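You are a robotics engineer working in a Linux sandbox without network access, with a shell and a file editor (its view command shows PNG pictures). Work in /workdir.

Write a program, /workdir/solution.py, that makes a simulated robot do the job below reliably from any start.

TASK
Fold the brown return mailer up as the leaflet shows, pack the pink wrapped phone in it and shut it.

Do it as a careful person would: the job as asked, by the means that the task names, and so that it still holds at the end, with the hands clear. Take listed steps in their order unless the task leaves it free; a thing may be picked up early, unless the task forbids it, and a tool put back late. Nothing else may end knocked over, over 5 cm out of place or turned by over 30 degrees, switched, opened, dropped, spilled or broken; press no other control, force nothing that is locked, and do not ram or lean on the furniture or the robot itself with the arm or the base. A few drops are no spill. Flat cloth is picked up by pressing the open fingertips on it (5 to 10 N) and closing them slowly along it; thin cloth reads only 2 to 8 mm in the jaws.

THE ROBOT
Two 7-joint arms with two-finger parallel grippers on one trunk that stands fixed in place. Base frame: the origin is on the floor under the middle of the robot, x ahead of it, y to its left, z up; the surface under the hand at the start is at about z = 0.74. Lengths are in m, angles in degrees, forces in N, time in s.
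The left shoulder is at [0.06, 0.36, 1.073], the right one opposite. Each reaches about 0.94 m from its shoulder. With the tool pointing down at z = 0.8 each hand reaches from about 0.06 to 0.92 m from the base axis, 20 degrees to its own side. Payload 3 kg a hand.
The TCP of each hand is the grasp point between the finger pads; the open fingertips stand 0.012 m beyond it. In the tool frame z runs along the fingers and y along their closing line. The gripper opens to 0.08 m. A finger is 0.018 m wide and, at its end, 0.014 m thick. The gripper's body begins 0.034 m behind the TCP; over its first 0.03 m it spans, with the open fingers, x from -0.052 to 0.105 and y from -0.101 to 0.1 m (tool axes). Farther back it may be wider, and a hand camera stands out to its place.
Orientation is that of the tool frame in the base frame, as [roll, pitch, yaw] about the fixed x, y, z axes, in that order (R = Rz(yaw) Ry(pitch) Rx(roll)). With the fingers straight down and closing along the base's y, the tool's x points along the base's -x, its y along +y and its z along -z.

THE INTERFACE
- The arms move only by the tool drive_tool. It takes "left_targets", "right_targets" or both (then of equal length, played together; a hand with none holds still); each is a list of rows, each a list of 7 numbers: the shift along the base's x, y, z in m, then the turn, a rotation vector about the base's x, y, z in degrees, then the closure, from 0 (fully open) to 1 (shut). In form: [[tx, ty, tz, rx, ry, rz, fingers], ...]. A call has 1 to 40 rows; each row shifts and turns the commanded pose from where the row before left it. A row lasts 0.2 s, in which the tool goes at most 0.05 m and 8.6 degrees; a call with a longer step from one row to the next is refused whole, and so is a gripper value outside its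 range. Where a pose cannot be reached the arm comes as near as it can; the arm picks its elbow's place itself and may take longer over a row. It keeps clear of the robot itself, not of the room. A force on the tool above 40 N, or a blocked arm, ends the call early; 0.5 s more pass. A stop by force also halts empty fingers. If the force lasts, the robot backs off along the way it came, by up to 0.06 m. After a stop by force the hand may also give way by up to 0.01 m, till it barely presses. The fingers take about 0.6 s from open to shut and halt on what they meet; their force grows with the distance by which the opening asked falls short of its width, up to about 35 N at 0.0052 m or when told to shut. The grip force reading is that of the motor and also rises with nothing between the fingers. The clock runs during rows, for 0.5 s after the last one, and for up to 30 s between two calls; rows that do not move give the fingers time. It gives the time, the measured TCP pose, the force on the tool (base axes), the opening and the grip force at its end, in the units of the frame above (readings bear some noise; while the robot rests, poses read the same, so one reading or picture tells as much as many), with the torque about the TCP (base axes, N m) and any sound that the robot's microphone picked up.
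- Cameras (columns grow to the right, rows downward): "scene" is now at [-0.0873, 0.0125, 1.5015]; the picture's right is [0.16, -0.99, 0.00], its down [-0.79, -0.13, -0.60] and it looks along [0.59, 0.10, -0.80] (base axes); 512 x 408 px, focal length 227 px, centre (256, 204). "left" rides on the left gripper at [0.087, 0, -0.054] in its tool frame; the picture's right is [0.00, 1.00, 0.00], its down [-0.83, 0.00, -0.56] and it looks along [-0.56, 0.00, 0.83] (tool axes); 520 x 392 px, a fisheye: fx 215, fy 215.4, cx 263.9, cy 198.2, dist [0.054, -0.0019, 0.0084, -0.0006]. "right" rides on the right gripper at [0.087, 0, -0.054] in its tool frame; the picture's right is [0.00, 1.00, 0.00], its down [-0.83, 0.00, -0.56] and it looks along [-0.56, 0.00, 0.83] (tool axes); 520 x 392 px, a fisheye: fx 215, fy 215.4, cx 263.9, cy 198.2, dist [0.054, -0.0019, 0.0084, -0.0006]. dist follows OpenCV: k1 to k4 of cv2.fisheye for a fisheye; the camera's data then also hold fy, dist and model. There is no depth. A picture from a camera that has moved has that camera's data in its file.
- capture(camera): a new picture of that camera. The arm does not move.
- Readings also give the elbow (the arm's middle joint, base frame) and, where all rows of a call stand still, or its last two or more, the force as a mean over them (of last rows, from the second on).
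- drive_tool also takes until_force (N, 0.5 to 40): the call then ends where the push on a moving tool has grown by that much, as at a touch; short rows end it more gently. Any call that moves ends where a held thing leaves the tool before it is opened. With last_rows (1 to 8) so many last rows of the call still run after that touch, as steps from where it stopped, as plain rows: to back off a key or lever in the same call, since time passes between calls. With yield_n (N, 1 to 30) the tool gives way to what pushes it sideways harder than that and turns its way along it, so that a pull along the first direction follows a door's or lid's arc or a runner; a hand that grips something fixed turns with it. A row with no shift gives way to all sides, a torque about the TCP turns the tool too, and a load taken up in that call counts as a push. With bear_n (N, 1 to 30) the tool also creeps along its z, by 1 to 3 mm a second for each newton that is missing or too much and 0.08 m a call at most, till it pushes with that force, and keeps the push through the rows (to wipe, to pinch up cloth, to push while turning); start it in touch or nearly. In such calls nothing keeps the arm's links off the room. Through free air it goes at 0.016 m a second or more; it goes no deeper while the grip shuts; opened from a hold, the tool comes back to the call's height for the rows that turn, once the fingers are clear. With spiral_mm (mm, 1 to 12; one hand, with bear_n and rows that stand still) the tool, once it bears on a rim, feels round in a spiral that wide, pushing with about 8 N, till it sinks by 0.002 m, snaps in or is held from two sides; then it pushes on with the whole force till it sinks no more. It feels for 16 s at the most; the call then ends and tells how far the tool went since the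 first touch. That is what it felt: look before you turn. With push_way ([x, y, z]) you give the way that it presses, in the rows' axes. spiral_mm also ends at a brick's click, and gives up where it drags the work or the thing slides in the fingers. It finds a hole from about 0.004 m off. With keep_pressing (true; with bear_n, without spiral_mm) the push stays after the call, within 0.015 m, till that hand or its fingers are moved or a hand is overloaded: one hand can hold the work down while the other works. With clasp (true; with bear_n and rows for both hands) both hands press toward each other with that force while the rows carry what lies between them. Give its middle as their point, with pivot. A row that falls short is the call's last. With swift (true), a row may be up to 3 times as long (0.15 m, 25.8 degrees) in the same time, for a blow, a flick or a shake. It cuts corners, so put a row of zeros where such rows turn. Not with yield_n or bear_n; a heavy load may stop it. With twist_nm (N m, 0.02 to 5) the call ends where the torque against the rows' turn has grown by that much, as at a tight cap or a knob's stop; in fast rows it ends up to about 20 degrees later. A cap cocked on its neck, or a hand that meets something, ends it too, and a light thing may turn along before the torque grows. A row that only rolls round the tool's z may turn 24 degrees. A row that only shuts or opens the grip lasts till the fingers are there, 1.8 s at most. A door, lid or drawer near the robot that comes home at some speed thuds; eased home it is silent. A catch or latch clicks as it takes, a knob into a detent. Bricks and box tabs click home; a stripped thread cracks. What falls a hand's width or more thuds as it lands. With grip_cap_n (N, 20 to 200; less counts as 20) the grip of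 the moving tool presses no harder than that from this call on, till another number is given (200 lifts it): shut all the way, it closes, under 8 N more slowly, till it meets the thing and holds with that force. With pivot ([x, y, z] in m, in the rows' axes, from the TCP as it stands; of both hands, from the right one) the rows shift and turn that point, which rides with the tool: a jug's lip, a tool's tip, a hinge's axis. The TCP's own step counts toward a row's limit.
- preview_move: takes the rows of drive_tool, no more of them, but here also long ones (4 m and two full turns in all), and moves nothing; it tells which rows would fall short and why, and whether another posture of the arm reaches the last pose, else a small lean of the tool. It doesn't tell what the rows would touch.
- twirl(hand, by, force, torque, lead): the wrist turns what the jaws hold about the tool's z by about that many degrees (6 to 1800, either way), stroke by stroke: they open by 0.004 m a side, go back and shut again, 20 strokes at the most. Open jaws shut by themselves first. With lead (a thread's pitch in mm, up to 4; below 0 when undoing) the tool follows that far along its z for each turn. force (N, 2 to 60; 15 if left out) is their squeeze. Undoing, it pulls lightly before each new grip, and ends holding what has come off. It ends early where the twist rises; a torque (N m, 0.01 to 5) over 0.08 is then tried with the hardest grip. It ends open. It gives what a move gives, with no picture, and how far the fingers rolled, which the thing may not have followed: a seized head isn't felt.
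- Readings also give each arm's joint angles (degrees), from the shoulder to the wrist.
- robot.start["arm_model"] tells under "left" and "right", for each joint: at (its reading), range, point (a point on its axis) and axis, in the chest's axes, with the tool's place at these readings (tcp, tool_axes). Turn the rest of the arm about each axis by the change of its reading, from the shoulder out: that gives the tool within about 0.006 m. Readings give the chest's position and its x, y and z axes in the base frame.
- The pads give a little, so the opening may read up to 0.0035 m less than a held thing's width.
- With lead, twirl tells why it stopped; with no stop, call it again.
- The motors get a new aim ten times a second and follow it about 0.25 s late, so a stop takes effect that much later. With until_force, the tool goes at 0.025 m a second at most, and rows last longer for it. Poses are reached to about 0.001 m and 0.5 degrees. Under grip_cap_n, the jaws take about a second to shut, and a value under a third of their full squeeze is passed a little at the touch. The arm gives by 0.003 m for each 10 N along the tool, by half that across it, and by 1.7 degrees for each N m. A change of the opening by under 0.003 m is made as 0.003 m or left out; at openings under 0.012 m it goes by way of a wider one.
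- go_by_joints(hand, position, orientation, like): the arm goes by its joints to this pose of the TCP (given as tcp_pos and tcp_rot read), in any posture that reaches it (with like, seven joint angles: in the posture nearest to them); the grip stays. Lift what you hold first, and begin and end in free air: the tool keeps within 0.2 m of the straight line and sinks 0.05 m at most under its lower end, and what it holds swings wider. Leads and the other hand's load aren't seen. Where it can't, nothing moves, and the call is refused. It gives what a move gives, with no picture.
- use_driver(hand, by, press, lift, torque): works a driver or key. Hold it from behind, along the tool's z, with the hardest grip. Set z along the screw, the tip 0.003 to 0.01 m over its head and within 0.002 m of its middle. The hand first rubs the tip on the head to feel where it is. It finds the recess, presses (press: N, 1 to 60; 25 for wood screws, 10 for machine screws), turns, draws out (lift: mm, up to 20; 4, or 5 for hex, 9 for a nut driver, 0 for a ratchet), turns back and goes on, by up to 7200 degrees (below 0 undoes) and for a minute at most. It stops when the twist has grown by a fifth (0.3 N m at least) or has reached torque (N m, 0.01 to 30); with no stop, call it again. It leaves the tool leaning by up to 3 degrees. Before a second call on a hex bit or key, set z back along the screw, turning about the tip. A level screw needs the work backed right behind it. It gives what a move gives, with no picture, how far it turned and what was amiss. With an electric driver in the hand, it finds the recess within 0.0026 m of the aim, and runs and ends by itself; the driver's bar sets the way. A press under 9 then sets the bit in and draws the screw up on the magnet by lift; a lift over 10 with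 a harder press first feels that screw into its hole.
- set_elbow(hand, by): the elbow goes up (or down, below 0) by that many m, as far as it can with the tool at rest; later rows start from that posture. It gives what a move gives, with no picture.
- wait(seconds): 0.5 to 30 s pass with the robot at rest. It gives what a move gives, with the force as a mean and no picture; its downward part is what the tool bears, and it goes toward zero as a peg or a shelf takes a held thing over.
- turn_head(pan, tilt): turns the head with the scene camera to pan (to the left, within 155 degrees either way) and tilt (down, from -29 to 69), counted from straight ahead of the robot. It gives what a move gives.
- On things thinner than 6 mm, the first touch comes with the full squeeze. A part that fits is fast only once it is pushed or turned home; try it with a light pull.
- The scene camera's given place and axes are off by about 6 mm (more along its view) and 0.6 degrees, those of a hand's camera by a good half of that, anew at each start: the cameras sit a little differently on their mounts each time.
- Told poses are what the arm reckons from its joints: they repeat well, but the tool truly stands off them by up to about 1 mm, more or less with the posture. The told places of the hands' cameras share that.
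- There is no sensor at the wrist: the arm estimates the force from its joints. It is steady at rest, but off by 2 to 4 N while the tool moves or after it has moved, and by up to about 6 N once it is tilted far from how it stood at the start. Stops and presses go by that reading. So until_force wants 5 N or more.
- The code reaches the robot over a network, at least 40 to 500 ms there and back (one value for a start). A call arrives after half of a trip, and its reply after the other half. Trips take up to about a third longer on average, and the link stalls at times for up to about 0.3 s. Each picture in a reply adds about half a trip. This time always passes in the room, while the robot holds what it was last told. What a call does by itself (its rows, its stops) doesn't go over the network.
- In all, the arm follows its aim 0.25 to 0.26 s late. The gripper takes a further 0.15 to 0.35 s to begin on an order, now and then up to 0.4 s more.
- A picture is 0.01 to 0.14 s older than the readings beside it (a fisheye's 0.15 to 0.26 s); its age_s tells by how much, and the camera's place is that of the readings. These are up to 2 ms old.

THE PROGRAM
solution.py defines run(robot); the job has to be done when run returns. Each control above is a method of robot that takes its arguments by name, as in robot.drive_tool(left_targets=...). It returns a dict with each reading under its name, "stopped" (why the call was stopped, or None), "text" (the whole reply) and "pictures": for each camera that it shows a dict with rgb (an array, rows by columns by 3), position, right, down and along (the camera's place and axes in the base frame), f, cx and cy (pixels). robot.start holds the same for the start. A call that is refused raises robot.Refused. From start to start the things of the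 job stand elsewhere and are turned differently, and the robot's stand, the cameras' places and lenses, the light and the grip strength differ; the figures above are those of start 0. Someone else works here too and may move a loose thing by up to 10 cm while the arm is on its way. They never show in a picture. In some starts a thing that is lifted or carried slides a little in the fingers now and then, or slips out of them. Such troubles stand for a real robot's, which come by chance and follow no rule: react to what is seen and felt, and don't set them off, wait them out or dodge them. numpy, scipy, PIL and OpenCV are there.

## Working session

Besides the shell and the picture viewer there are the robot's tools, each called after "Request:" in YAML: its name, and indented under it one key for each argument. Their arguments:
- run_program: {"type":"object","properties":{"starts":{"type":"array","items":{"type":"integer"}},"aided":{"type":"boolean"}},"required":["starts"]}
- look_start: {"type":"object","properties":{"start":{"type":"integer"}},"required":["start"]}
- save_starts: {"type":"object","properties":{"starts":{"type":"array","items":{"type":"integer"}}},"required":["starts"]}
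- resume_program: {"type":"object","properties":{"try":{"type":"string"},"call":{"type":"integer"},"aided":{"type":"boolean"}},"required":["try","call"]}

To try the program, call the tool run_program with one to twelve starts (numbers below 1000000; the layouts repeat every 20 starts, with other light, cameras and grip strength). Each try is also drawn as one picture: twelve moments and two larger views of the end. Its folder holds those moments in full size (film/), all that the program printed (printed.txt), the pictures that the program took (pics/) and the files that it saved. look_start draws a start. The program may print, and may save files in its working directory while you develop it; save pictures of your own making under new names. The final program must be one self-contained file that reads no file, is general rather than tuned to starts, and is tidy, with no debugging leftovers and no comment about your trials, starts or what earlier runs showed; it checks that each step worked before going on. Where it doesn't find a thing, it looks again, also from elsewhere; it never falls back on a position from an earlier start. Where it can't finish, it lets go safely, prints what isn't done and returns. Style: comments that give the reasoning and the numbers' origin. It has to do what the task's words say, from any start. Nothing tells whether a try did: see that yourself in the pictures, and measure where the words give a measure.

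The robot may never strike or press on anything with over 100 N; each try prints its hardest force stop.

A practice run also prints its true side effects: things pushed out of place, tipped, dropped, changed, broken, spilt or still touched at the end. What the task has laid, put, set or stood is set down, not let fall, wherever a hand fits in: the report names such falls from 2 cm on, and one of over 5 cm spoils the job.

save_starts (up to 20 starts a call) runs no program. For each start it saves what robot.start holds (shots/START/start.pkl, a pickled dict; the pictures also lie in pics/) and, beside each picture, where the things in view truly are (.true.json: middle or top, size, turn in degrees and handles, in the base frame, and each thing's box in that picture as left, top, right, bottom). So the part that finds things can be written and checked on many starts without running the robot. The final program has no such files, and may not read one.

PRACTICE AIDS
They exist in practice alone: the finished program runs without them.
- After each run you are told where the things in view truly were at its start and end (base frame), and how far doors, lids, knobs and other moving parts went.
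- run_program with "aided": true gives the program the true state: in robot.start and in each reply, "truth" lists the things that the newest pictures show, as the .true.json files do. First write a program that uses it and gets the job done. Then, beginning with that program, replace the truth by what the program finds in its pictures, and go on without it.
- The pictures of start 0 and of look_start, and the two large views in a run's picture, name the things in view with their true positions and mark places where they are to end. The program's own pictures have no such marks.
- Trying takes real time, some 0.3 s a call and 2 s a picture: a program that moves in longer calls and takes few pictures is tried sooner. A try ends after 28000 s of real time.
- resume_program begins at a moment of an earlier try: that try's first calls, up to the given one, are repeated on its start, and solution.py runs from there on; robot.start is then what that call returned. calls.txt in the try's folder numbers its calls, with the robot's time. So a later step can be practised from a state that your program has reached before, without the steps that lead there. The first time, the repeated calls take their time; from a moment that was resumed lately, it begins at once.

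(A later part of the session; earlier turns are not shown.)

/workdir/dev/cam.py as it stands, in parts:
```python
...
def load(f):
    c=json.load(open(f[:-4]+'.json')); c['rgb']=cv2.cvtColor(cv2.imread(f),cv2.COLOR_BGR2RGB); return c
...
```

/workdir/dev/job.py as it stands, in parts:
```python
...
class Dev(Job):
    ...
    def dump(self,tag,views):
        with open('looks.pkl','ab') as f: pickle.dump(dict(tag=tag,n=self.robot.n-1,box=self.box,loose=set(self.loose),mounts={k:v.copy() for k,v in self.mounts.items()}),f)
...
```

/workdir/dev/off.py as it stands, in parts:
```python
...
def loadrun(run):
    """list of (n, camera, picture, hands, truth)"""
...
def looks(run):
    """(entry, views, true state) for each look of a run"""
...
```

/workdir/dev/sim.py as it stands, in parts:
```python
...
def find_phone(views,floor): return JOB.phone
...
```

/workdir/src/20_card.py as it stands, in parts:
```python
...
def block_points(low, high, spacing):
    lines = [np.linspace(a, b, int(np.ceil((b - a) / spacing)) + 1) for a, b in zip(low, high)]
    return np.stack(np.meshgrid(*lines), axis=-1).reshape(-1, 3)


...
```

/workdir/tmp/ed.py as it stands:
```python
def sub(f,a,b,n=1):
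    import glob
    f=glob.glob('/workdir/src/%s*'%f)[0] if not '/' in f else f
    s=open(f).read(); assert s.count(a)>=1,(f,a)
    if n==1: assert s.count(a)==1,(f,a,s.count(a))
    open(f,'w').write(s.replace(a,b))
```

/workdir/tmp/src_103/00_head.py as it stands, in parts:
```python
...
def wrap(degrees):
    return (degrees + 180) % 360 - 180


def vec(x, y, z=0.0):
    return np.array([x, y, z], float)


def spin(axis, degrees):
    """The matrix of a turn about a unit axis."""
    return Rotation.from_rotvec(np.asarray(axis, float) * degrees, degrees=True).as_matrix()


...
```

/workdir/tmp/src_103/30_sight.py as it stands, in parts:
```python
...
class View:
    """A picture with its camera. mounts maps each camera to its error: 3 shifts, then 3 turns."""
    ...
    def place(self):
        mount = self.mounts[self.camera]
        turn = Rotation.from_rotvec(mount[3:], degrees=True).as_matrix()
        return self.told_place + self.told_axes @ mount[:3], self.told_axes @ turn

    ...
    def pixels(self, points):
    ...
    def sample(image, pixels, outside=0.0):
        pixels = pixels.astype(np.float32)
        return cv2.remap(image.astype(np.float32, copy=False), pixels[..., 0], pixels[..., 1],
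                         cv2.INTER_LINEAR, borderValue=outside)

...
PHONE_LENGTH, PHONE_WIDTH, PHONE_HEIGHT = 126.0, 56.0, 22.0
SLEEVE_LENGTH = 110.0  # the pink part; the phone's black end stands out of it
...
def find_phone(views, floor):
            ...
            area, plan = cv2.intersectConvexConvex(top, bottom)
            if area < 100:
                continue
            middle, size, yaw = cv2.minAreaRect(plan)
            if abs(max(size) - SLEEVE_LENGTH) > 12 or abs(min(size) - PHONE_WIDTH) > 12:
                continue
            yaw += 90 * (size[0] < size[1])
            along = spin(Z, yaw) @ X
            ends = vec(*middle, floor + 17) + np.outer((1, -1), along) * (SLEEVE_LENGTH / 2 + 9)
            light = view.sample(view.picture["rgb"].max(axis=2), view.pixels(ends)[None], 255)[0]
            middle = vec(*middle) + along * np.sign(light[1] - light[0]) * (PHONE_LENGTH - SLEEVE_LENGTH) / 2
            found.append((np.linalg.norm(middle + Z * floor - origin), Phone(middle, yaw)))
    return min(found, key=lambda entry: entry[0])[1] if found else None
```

```bash
cd /workdir; python3 - <<'E'
import cv2,glob,numpy as np
fs=sorted(glob.glob('/workdir/runs/105_start19/pics/*.png'))
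print([f.split('/')[-1][:-4] for f in fs if 380<=int(f.split('/')[-1][:3])<=420])
sel=[f for f in fs if 396<=int(f.split('/')[-1][:3])<=398]
ims=[cv2.resize(cv2.imread(f),(620,480)) for f in sel[:3]]
if ims: cv2.imwrite('/workdir/tmp/v.png',np.hstack(ims))
E
ls runs/105_start19/film; ls runs/105_start19/pics | wc -l;  ls runs/105_start19/pics | sed -n '1,400p' | grep png | cut -c1-3 | tr '\n' ' '; sed -n '/^def looks/,/^def /p' dev/off.py
```

```text
['406_scene', '407_left', '408_right', '413_scene', '414_left', '415_right']
00_0s.png
01_60s.png
02_152s.png
03_264s.png
04_402s.png
05_493s.png
06_678s.png
07_823s.png
08_868s.png
09_896s.png
10_953s.png
11_977s.png
256
000 000 000 005 006 007 014 015 016 038 039 040 048 064 065 066 078 079 080 093 094 095 100 101 102 112 113 114 118 119 120 134 135 136 140 141 142 150 151 152 160 161 162 179 180 181 194 195 196 212 213 214 223 224 225 238 239 240 255 256 257 278 279 280 290 291 292 310 311 312 321 322 323 357 358 359 367 368 369 406 407 408 413 414 415 422 426 439 440 441 446 447 448 455 456 457 462 463 464 470 475 476 477 479 480 481 483 484 485 495 496 497 502 503 504 510 516 517 518 520 521 522 524 525 526 534 535 536 def looks(run):
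    """(entry, views, true state) for each look of a run"""
    D=loadrun(run); f=open(glob.glob('/workdir/runs/'+run)[0]+'/looks.pkl','rb'); out=[]
    while True:
        try: e=pickle.load(f)
        except EOFError: break
        d=[x for x in D if e['n']-2<=x[0]<=e['n']]
        if len(d)<3: continue
        out.append((e,[View(c,p,h,e['mounts']) for n,c,p,h,T in d],truestate(d[-1][4],e['box']) if 'brown return mailer' in d[-1][4] else None,d[-1][4]))
    return out
_j=open('/workdir/dev/job.py').read(); exec(_j[:_j.index('CHEAT=False')])
def mktable(top,things):
```

```bash
cd /workdir; python3 - <<'E'
import cv2,glob,numpy as np
d='/workdir/runs/105_start19/'
ims=[cv2.resize(cv2.imread(d+f),(620,480)) for f in ('film/07_823s.png','pics/406_scene.png','pics/407_left.png','pics/408_right.png')]
cv2.imwrite('/workdir/tmp/v.png',np.vstack([np.hstack(ims[:2]),np.hstack(ims[2:])]))
E
```

```text
(no output)
```

View /workdir/tmp/v.png

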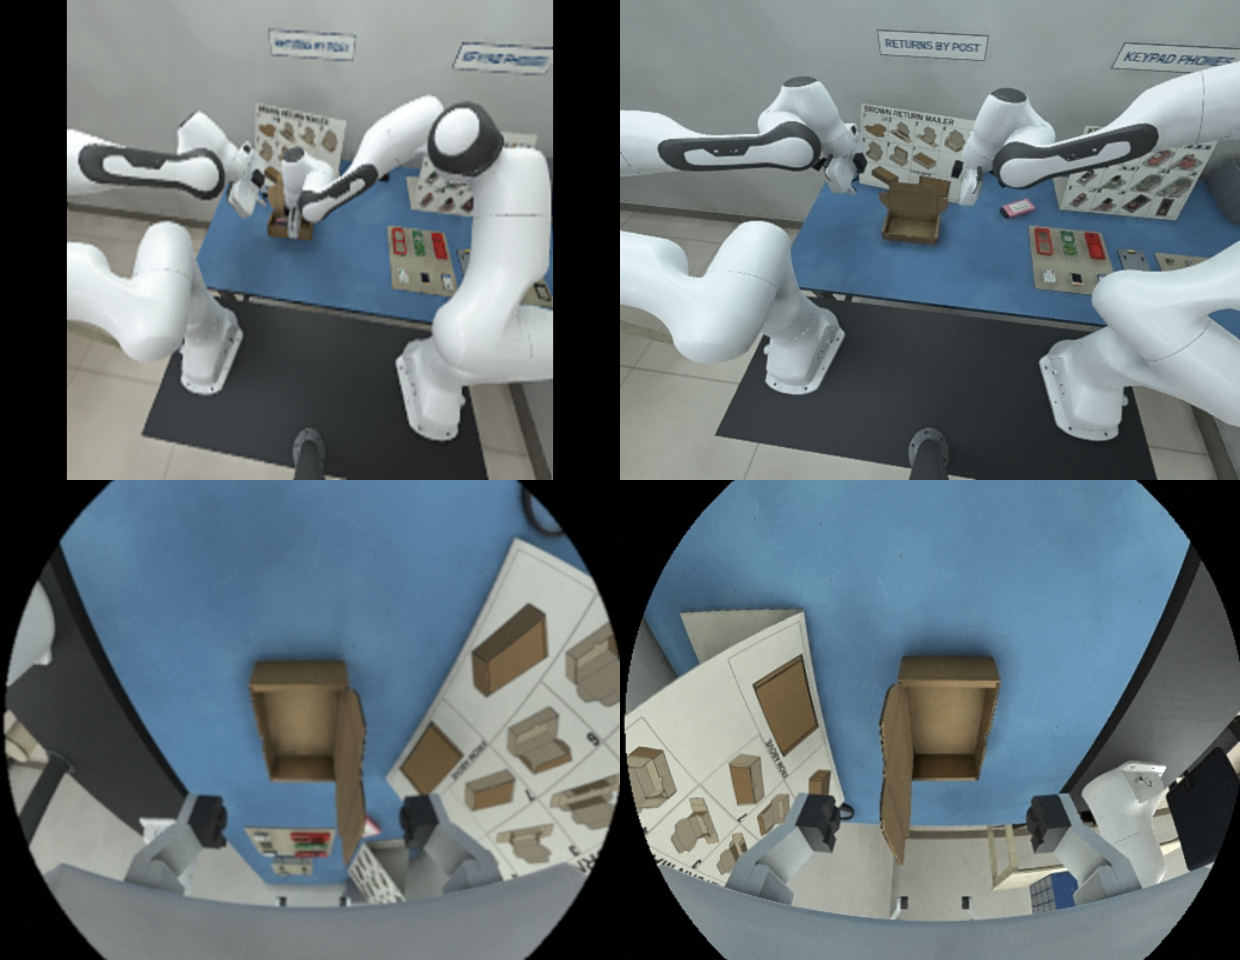

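```bash
cd /workdir; python3 - <<'E'
import cv2,glob,numpy as np
d='/workdir/runs/105_start19/'
a=cv2.imread(d+'pics/439_scene.png')[100:260,150:356]
ims=[cv2.resize(a,(520,400),interpolation=cv2.INTER_CUBIC)]+[cv2.resize(cv2.imread(d+f)[60:300,110:420],(520,400),interpolation=cv2.INTER_CUBIC) for f in ('pics/440_left.png','pics/441_right.png')]
cv2.imwrite('/workdir/tmp/v.png',np.hstack(ims))
E
```

```text
(no output)
```

View /workdir/tmp/v.png

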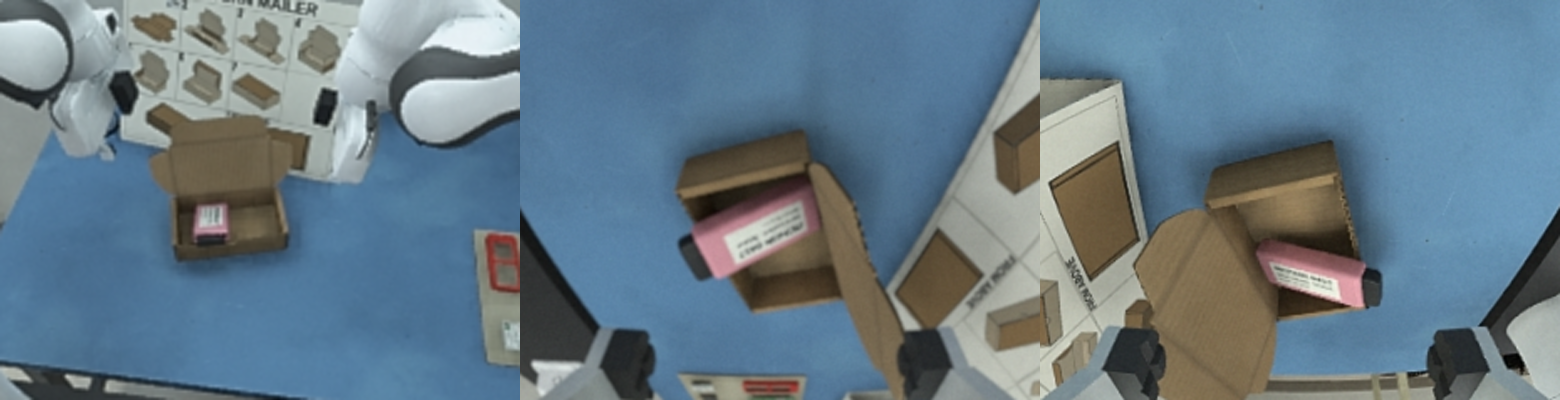

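```bash
cd /workdir; python3 - <<'E'
import cv2,glob,numpy as np
d='/workdir/runs/105_start19/'
ims=[cv2.imread(d+f) for f in ('pics/422_right.png','pics/426_right.png')]
cv2.imwrite('/workdir/tmp/v.png',cv2.resize(np.hstack(ims),None,fx=1.4,fy=1.4))
E
sed -n 1,75p src/30_sight.py; sed -n 266,272p src/30_sight.py; sed -n '/^def loadrun/,/^def looks/p' dev/off.py
```

```text
# ---------------------------------------------------------------------------------------------
# Seeing
# ---------------------------------------------------------------------------------------------

# Hues are log ratios of the channels, taken against the table in the same picture. That cancels
# light and colour cast: in log(red / blue) the card lies 0.95 above the table. On that scale, from
# 0 for the table to 1 for the card, grey and white have 0.5 to 0.6 and the floor's tiles 0.7.
CARD_HUE = 0.95
MOUNT_SPREAD = {"scene": (8.0, 0.7), LEFT: (4.0, 0.45), RIGHT: (4.0, 0.45)}  # mm, degrees
FISHEYE_RIM = 250  # px; beyond it the fisheye's picture is black


class View:
    """A picture with its camera. mounts maps each camera to its error: 3 shifts, then 3 turns."""

    def __init__(self, camera, picture, hands, mounts):
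        self.camera, self.picture, self.mounts = camera, picture, mounts
        self.told_place = np.multiply(picture["position"], 1000)
        told = np.column_stack([picture["right"], picture["down"], picture["along"]])
        self.told_axes = Rotation.from_matrix(told).as_matrix()
        self.fisheye = picture.get("model") == "fisheye"
        self.focal = np.array([picture["f"], picture.get("fy", picture["f"])])
        self.centre = np.array([picture["cx"], picture["cy"]])
        self.shape = picture["rgb"].shape[:2]
        self.hidden = self.hidden_by(hands)
        self.sort_colours()

    def sort_colours(self):
        # The 8 keeps the grain of dark pixels from swinging the ratios.
        rgb = cv2.GaussianBlur(self.picture["rgb"].astype(np.float32), (0, 0), 0.7) + 8
        red, green, blue = np.log(rgb).transpose(2, 0, 1)
        warm, greenish = red - blue, green - (red + blue) / 2
        bluish = (warm < -0.25) & ~self.hidden
        if bluish.sum() < 500:
            raise Snag("the table is not in the picture")
        table = np.median(warm[bluish])
        self.brown = (warm - table) / CARD_HUE
        # The wrapping lacks green by 0.2 to 0.25 against table and card alike.
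        self.pink = (greenish - np.median(greenish[bluish]) < -0.12) & (self.brown > 0.5) & (self.brown < 1.15)
        # Nil on card of any brightness, its dark cut edges included, and linear across a blur.
        self.not_card = rgb[..., 2] - rgb[..., 0] * np.float32(np.exp(-table - CARD_HUE))
        self.evidence = np.clip((self.brown - 0.8) * 8, -1, 1) * ~(self.hidden | self.pink)

    def place(self):
        mount = self.mounts[self.camera]
        turn = Rotation.from_rotvec(mount[3:], degrees=True).as_matrix()
        return self.told_place + self.told_axes @ mount[:3], self.told_axes @ turn

    def distort(self, angle):
        return angle * np.polyval([*self.picture["dist"][::-1], 1], angle ** 2)

    def pixels(self, points):
        origin, axes = self.place()
        local = (points - origin) @ axes
        if self.fisheye:
            radius = np.maximum(np.hypot(local[..., 0], local[..., 1]), 1e-9)
            scale = self.distort(np.minimum(np.arctan2(radius, local[..., 2]), 1.7)) / radius
        else:
            scale = 1 / np.maximum(local[..., 2], 20)
        return local[..., :2] * scale[..., None] * self.focal + self.centre

    def rays(self, pixels):
        flat = (pixels - self.centre) / self.focal
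        if self.fisheye:
            radius = np.maximum(np.linalg.norm(flat, axis=-1, keepdims=True), 1e-9)
            angles = np.linspace(0, 1.7, 200)
            angle = np.interp(radius, self.distort(angles), angles)
            local = np.concatenate([flat / radius * np.sin(angle), np.cos(angle)], axis=-1)
        else:
            local = np.concatenate([flat, np.ones_like(flat[..., :1])], axis=-1)
        return local @ self.place()[1].T

    def hidden_by(self, hands):
        """The pixels that show a hand, or nothing at all; worked out on every fourth."""
        rows, columns = self.shape

    return max(np.arange(30.0, 100), key=likeness)


PHONE_LENGTH, PHONE_WIDTH, PHONE_HEIGHT = 126.0, 56.0, 22.0
SLEEVE_LENGTH = 110.0  # the pink part; the phone's black end stands out of it

def loadrun(run):
    """list of (n, camera, picture, hands, truth)"""
    run=glob.glob('/workdir/runs/'+run)[0]
    L=[json.loads(l) for l in open(run+'/log.jsonl')]
    pics=[f for f in sorted(glob.glob(run+'/pics/*.png'),key=lambda f:int(os.path.basename(f).split('_')[0])) if not os.path.basename(f).startswith('000')]
    out=[]; T={}; last=None; k=0
    for e in L:
        for t in e.get('truth',[]): T[short(t['name'])]=t
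        if 'left_tcp_pos' in e: last=e
        if e['call']=='capture':
            f=pics[k]; k+=1
            assert e['camera'] in f,(e['camera'],f)
            c=json.load(open(f[:-4]+'.json')); c['rgb']=cv2.cvtColor(cv2.imread(f),cv2.COLOR_BGR2RGB)
            hands={h:Pose(np.multiply(last[h+'_tcp_pos'],1000),Rotation.from_euler('xyz',last[h+'_tcp_rot'],degrees=True).as_matrix(),1000*last[h+'_gripper_width']) for h in HANDS}
            out.append((e['n'],e['camera'],c,hands,dict(T)))
    return out
def newmounts(): return {c:np.zeros(6) for c in MOUNT_SPREAD}
def draw(view,state,scale=2,reach=3):
    im=cv2.resize(view.picture['rgb'][...,::-1],None,fx=scale,fy=scale,interpolation=cv2.INTER_CUBIC)
    hid=cv2.resize(view.hidden.astype(np.uint8),None,fx=scale,fy=scale,interpolation=cv2.INTER_NEAREST)>0
    im[hid]=im[hid]*0.6
    idx,P,ac,d=view.edges(*rim(state),reach)
    for p,dd in zip(view.pixels(P),d):
        cv2.circle(im,tuple(np.round((p+.5)*scale-.5).astype(int)),1,(0,255,0) if abs(dd)<1.5 else (0,0,255),-1)
    return im
import pickle
def looks(run):
```

View /workdir/tmp/v.png

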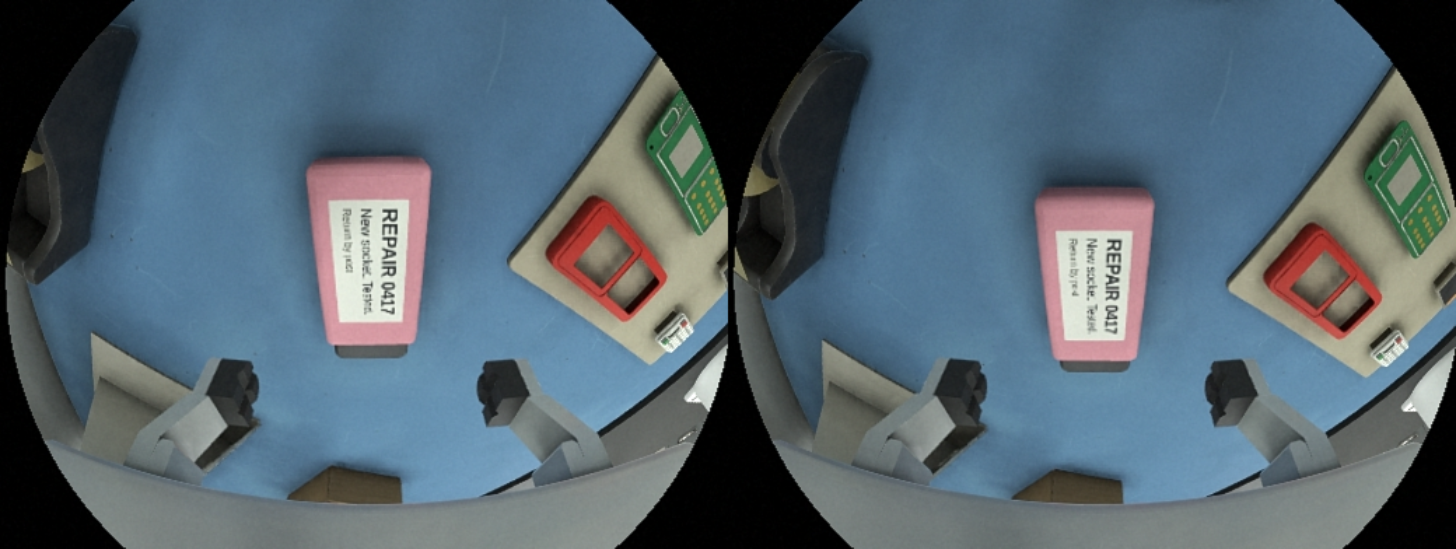

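```bash
cd /workdir; python3 - <<'E'
import json,numpy as np
for l in open('/workdir/runs/105_start18/log.jsonl'):
    e=json.loads(l)
    if e['n'] in (0,2,10,20,33,40,47,48,49,54,55,56,61,63) and 'left_elbow' in e: print(e['n'],*['%s %s %s %s'%(h[0],np.round(1000*np.array(e[h+'_tcp_pos'])).astype(int),np.round(e[h+'_joint angles']).astype(int),np.round(1000*np.array(e[h+'_elbow'])).astype(int)) for h in('left','right')])
E
cat dev/sim.py | head -90
```

```text
0 l [483 298 994] [  4 -15   5 147   2  48   7] [  59  353 1400] r [ 518 -140 1073] [ 20  -7   6 126   1  61  25] [  99 -337 1397]
2 l [ 430  380 1075] [ 17 -34 -19 149 -12  64 -83] [ -37  418 1380] r [ 430 -381 1075] [ 24 -35 -25 149 -16  65 -80] [ -36 -442 1374]
10 l [ 504  309 1018] [ 80 -43 -70 140 -39  62 -54] [ 101  565 1324] r [ 504 -232 1017] [ 37 -12 -23 141   1  49 -76] [  84 -381 1398]
20 l [597 150 777] [ 145  -55 -126  116  -58   41  -49] [ 333  471 1213] r [551 -50 776] [-14  46  42 119 -50  29 -14] [ 335 -374 1248]
40 l [579 235 960] [111 -22 -97 135 -43  37  44] [ 182  451 1362] r [ 429 -380 1076] [-115   62  125  145  -46   84  -53] [  14 -621 1264]
47 l [580 236 960] [111 -22 -97 135 -43  37  44] [ 182  451 1362] r [ 429 -379 1076] [-131   46  134  147  -33   72  -65] [ -19 -542 1332]
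48 l [580 236 960] [111 -22 -98 135 -43  37  44] [ 182  451 1362] r [ 630 -222 1018] [-112  -12  123  120   20   49  -30] [ 166 -285 1373]
49 l [580 236 960] [111 -22 -97 135 -43  37  44] [ 182  451 1362] r [829 -63 960] [-134  -62  131   56   47   63   36] [ 317 -183 1171]
54 l [580 236 960] [111 -22 -97 135 -43  37  44] [ 182  451 1362] r [ 430 -380 1075] [ 57 -52 -51 146 -39  77 -59] [  -6 -578 1307]
55 l [580 236 960] [111 -22 -97 135 -43  37  44] [ 182  451 1362] r [ 629 -221 1018] [ 127  -16 -112  120  -14   48   -7] [ 193 -408 1367]
56 l [580 236 960] [111 -22 -97 135 -43  37  44] [ 182  451 1362] r [816 -73 963] [164 -83 -90  62 -89  81  73] [ 384 -368 1113]
61 l [580 236 960] [109 -39 -93 133 -60  49  54] [ 203  523 1318] r [817 -74 960] [164 -83 -90  61 -89  81  73] [ 384 -368 1112]
63 l [582 241 960] [109 -63 -90 126 -59  65 -41] [ 229  599 1218] r [581 -80 960] [133 -81 -85 115 -75  79 -22] [ 333 -530 1129]
# offline kinematic rehearsal of the job
exec(open('/workdir/dev/off.py').read()); exec(open('/workdir/dev/kin.py').read())
import inspect
LIM=np.array(MODEL[LEFT]['range'])
def cyls(hand,q,w):
    P,A,p,R=chain(hand,q); f=(P[3]-P[4]); f/=np.linalg.norm(f); n=-OUTWARD[hand]*np.sign(MODEL[hand]['axis'][5][1])*A[5]; z=R[:,2]; W=P[4]; F=P[6]
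    f=-A[4]*np.sign(-A[4]@f)
    return [(W-50*n,W+122*n,46),(W+85*n,W+50*n+190*f,36),(W+190*f,W+384*f,58),(F+50*z,F-82*z,44),(W,F,42),(P[3]-75*A[3],P[3]+75*A[3],60)],Pose(p,R,w)
def cyl_sdf(c,pts,rnd=12):
    a,b,r=c; L=np.linalg.norm(b-a); u=(b-a)/L; d=pts-(a+b)/2; ax=d@u; D=np.column_stack([np.abs(ax)-L/2,np.linalg.norm(d-ax[:,None]*u,axis=1)-r])+rnd
    return np.linalg.norm(np.maximum(D,0),axis=1)+np.minimum(D.max(1),0)-rnd
_an=np.radians(np.arange(0,360,20))
def cyl_pts(c):
    a,b,r=c; u=(b-a)/np.linalg.norm(b-a); v=np.cross(u,[.3,.5,.8]); v/=np.linalg.norm(v); ring=np.outer(np.cos(_an),v)+np.outer(np.sin(_an),np.cross(u,v))
    return np.vstack([a+(r-12)*ring,b+(r-12)*ring,a+r/3*ring,b+r/3*ring]+[p+r*ring for p in np.linspace(a+12*u,b-12*u,8)])
def blockdist(pose,pts):
    l=((pts-pose.p)@pose.R)[:,None]; B=np.delete(hand_blocks(pose.w),3,0); D=np.maximum(B[:,0]-l,l-B[:,1]); return np.linalg.norm(np.maximum(D,0),axis=2)+np.minimum(D.max(2),0)
def link7(p): return (p.p-100*p.R[:,2],p.p-158*p.R[:,2],44)
def surf(pose): return np.vstack([np.vstack([block_points(*b,14) for b in np.delete(hand_blocks(pose.w),3,0)])@pose.R.T+pose.p,cyl_pts(link7(pose))])
def clearance(q,w):
    (a,pa),(b,pb)=(cyls(h,q[h],w[h]) for h in HANDS)
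    if np.linalg.norm(pa.p-pb.p)>420: return 99,'',99,''
    sa,sb=surf(pa),surf(pb); A=np.vstack([sa]+[cyl_pts(c) for c in a]); B=np.vstack([sb]+[cyl_pts(c) for c in b])
    g=min([(cyl_sdf(c,B).min(),'L%d'%i) for i,c in enumerate(a)]+[(cyl_sdf(c,A).min(),'R%d'%i) for i,c in enumerate(b)])
    d,e=np.r_[blockdist(pa,sb).min(0),cyl_sdf(link7(pa),sb).min()],np.r_[blockdist(pb,sa).min(0),cyl_sdf(link7(pb),sa).min()]
    return (*g,min(d.min(),e.min()),'%d.%d'%(d.argmin(),e.argmin()))
def own(h,q):
    c,p=cyls(h,q,80); P,A,_,_=chain(h,q)
    if np.linalg.norm(P[4]-P[0])>330: return 99
    sh=(P[0]-120*A[1],P[0]+120*A[1],55)
    return min(cyl_sdf(sh,cyl_pts(c[i])).min() for i in(0,1))
class Fake:
    class Refused(Exception): pass
    def __init__(s,q=None):
        s.q={h:np.array(MODEL[h]['at'],float) for h in HANDS}; s.w={h:80. for h in HANDS}; s.t=0; s.rec=[]; s.short={}
        s.start=dict(s.reply(),arm_model=MODEL)
    def reply(s):
        d=dict(t=s.t,stopped=None,text='click')
        for h in HANDS:
            _,_,p,R=chain(h,s.q[h]); d.update({h+'_tcp_pos':list(p/1000),h+'_tcp_rot':list(Rotation.from_matrix(R).as_euler('xyz',degrees=True)),h+'_gripper_width':s.w[h]/1000,h+'_ft_force':np.zeros(3),h+'_joint angles':list(s.q[h])})
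        return d
    def where(s):
        f=sys._getframe(2); out=[]
        while f:
            if f.f_code.co_qualname.startswith(('Job.','Watch.')) and f.f_code.co_name not in('until','run','<lambda>','fly','fly_by_stages','fly_in_base','plan'): out.append('%s:%d'%(f.f_code.co_name,f.f_lineno-f.f_code.co_firstlineno))
            f=f.f_back
        return '<'.join(out[:2])
    def drive_tool(s,**kw):
        rows={h:kw[h+'_targets'] for h in HANDS if h+'_targets' in kw}; n=len(next(iter(rows.values()))); wh=s.where(); aim={h:chain(h,s.q[h])[2:] for h in rows}
        for i in range(n):
            for h in rows:
                r=rows[h][i]; p,R=aim[h]; aim[h]=p+np.multiply(r[:3],1000),Rotation.from_rotvec(r[3:6],degrees=True).as_matrix()@R
                if any(r[:6]):
                    s.q[h]=track(h,s.q[h],*aim[h],n=2); _,_,p,R=chain(h,s.q[h]); e=max(np.linalg.norm(p-aim[h][0]),2*np.degrees(Rotation.from_matrix(R@aim[h][1].T).magnitude()))
                    if e>1.5: s.short[wh,h]=max(e,s.short.get((wh,h),0))
                s.w[h]=80*(1-r[6])
            if i%2==0 or i==n-1: s.rec.append((wh,{h:s.q[h].copy() for h in HANDS},dict(s.w)))
        s.t+=.2*n+.8; return s.reply()
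    def go_by_joints(s,hand,position,orientation,like):
        if list(like)==list(PLAIN_POSTURE):
            print('  RESET',hand,s.where()); s.q[hand]=track(hand,like,np.multiply(position,1000),Rotation.from_euler('xyz',orientation,degrees=True).as_matrix()); return s.reply()
        a,b=s.q[hand],np.array(like); p=chain(hand,a)[2]; dev=max(np.linalg.norm(chain(hand,a+(b-a)*k)[2]-p) for k in(.25,.5,.75,1))
        s.devs=getattr(s,'devs',[])+['%s%d/%d(%s)'%(hand[0],a[2],dev,s.where())]*int(dev>28); s.q[hand]=b; s.t+=2; s.swings=getattr(s,'swings',0)+1; return s.reply()
    def set_elbow(s,hand,by):
        q=s.q[hand]; P,_,p,R=chain(hand,q); sw=swivel(hand,q); sw0=sw; z=P[3][2]+1000*by
        for _ in range(30):
            sw+=3*np.sign(sw0)*-np.sign(by)
            if by>0 and abs(sw)<5: break
            def res(q): _,_,pc,Rc=chain(hand,q); return np.r_[pc-p,200*(Rc-R).ravel(),3*wrap(swivel(hand,q)-sw)]
            o=least_squares(res,q,bounds=(LIM+[.5,-.5]).T,max_nfev=20)
            if o.cost>1: break
            q=o.x
            if by<0 and chain(hand,q)[0][3][2]<z: break
        s.devs=getattr(s,'devs',[])+['%s:sw%d>%d'%(hand[0],sw0,sw)]*int(by<0); s.q[hand]=q; s.t+=2; return s.reply()
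    def wait(s,seconds): s.t+=seconds; return s.reply()
class Open:
    def best_spot(s,needs,liked): return liked
class Sim(Job):
    def __init__(s,robot,n):
        super().__init__(robot); top,things,state,phone=TABLES[n]; s.phone=Phone(*phone); s.table=mktable(top,things); s.first=dict(flat_blank(0,0,0,740),**state)
    def capture(s,cameras=0): return []
    def survey(s):
        arms=s.arms; arms.reach({hand: arms.aimed(hand)._replace(p=vec(430, arms.aimed(hand).p[1], 335)) for hand in HANDS},30); arms.reach(REST,30)
        s.believe(s.first); s.look_out(0)
        try: s.feel_table()
        except Snag: pass
        s.look_out(90)
    def plan(s): super().plan(); s.given=[fi([*o[:2],n.yaw]) for n,o in s.spots]
    given=None
    def raise_front(s):
```

```bash
cd /workdir; export OMP_NUM_THREADS=1; cat > tmp/phb.py <<'E'
exec(open('/workdir/dev/off.py').read())
import pickle
out=[]
for run in sorted(glob.glob('/workdir/runs/10[0-5]_*')):
    name=os.path.basename(run)
    try:
        D=loadrun(name); f=open(run+'/looks.pkl','rb'); M=pickle.load(f)['mounts']
    except Exception as e: print(name,'skip',repr(e)[:50]); continue
    k=0
    for i,(n,c,p,h,T) in enumerate(D):
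        t=[v for kk,v in T.items() if 'phone' in kk and 'wrapped' in kk]
        if not t or t[0].get('tilt',0)>3: continue
        single=not(i>0 and D[i-1][0]==n-1) and not(i+1<len(D) and D[i+1][0]==n+1)
        if not single and i%7: continue
        out.append((name,n,c,p,h,M,t[0],single))
pickle.dump(out,open('/workdir/tmp/phb.pkl','wb')); print(len(out),sum(o[-1] for o in out))
E
python3 tmp/phb.py; cat > tmp/phb2.py <<'E'
exec(open('/workdir/dev/off.py').read())
import pickle
E=[]
for name,n,c,p,h,M,t,single in pickle.load(open('/workdir/tmp/phb.pkl','rb')):
    try: v=View(c,p,h,M)
    except Snag: continue
    z=1000*t['centre'][2]-11; ph=find_phone([v],z)
    if ph is None:
        if single: print('none',name,n)
        continue
    d=spin(Z,t['yaw']).T@(ph.middle-vec(*np.multiply(t['centre'][:2],1000))); dist=np.linalg.norm(v.place()[0]-ph.middle-Z*z)
    E.append((single,dist,*d[:2],wrap(2*(ph.yaw-t['yaw']))/2))
    if abs(d[0])>(4 if single else 11): print(name,n,c,'single'*single,round(dist),np.round(d[:2],1),round(z))
E=np.array(E)
for nm,m in(('close',E[:,0]>0),('<500',(E[:,0]==0)&(E[:,1]<500)),('far',(E[:,0]==0)&(E[:,1]>=500))): print(nm,m.sum(),E[m,2:].mean(0).round(1),E[m,2:].std(0).round(1))
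E
python3 tmp/phb2.py
```

```text
104_start19 skip AssertionError(('scene', '/workdir/runs/104_start1
275 42
100_start4 437 right  356 [-22.2   0.2] 743
102_start10 499 right  367 [-23.4  -1.1] 743
102_start18 55 right single 195 [4.2 0.4] 740
103_start18 594 left  376 [-19.4  -0.4] 743
103_start2 330 right single 151 [-13.8   1.5] 743
none 105_start18 37
105_start19 380 right single 167 [-14.5   0.8] 740
105_start19 384 right single 174 [-14.5   0.7] 740
close 41 [-0.3  0.4 -0.1] [4.4 0.9 0.3]
<500 11 [-5.   0.4  0.1] [10.9  1.6  0.4]
far 53 [ 1.3 -0.6  0.2] [3.  2.7 1.8]
```

```bash
cd /workdir; export OMP_NUM_THREADS=1; cp -r src tmp/src_105; python3 - <<'E'
exec(open('tmp/ed.py').read())
sub('30','''            ends = vec(*middle, floor + 17) + np.outer((1, -1), along) * (SLEEVE_LENGTH / 2 + 9)
            light = view.sample(view.picture["rgb"].max(axis=2), view.pixels(ends)[None], 255)[0]
            middle = vec(*middle) + along * np.sign(light[1] - light[0]) * (PHONE_LENGTH - SLEEVE_LENGTH) / 2
''','''            # A shadow is as dark as the black end, but keeps the colour of the table or the card.
            patch = block_points(vec(SLEEVE_LENGTH / 2 + 3, -16, 17), vec(SLEEVE_LENGTH / 2 + 13, 16, 17), 3)
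            ends = np.array([patch @ spin(Z, way).T for way in (yaw, yaw + 180)]) + vec(*middle, floor)
            colour = np.ptp(view.picture["rgb"], axis=2) + view.picture["rgb"].max(axis=2) / 4
            ahead, behind = np.median(view.sample(colour, view.pixels(ends), 255), axis=1)
            middle = vec(*middle) + along * np.sign(behind - ahead) * (PHONE_LENGTH - SLEEVE_LENGTH) / 2
''')
E
sed -n '/def sample/,/def edges/p' src/30_sight.py; python3 tmp/phb2.py
```

```text
    def sample(image, pixels, outside=0.0):
        pixels = pixels.astype(np.float32)
        return cv2.remap(image.astype(np.float32, copy=False), pixels[..., 0], pixels[..., 1],
                         cv2.INTER_LINEAR, borderValue=outside)

    def silhouette(self, points, normals):
        mask = np.zeros(self.shape, np.uint8)
        for depth in np.linspace(-HALF_CARD, HALF_CARD, 3):
            outlines = np.round(self.pixels(points + depth * normals) * 8).astype(np.int32)
            for outline in np.split(outlines, RIM_STARTS):
                cv2.fillPoly(mask, [outline], 1, shift=3)
        return mask

    def edges(self, points, tangents, normals, reach):
100_start4 437 right  356 [-22.2   0.2] 743
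102_start10 499 right  367 [-23.4  -1.1] 743
102_start18 55 right single 195 [4.2 0.4] 740
none 105_start18 37
close 41 [ 0.9  0.4 -0.1] [1.9 0.9 0.3]
<500 11 [-3.5  0.4  0.1] [9.9 1.6 0.4]
far 53 [ 1.6 -0.6  0.2] [3.  2.6 1.8]
```

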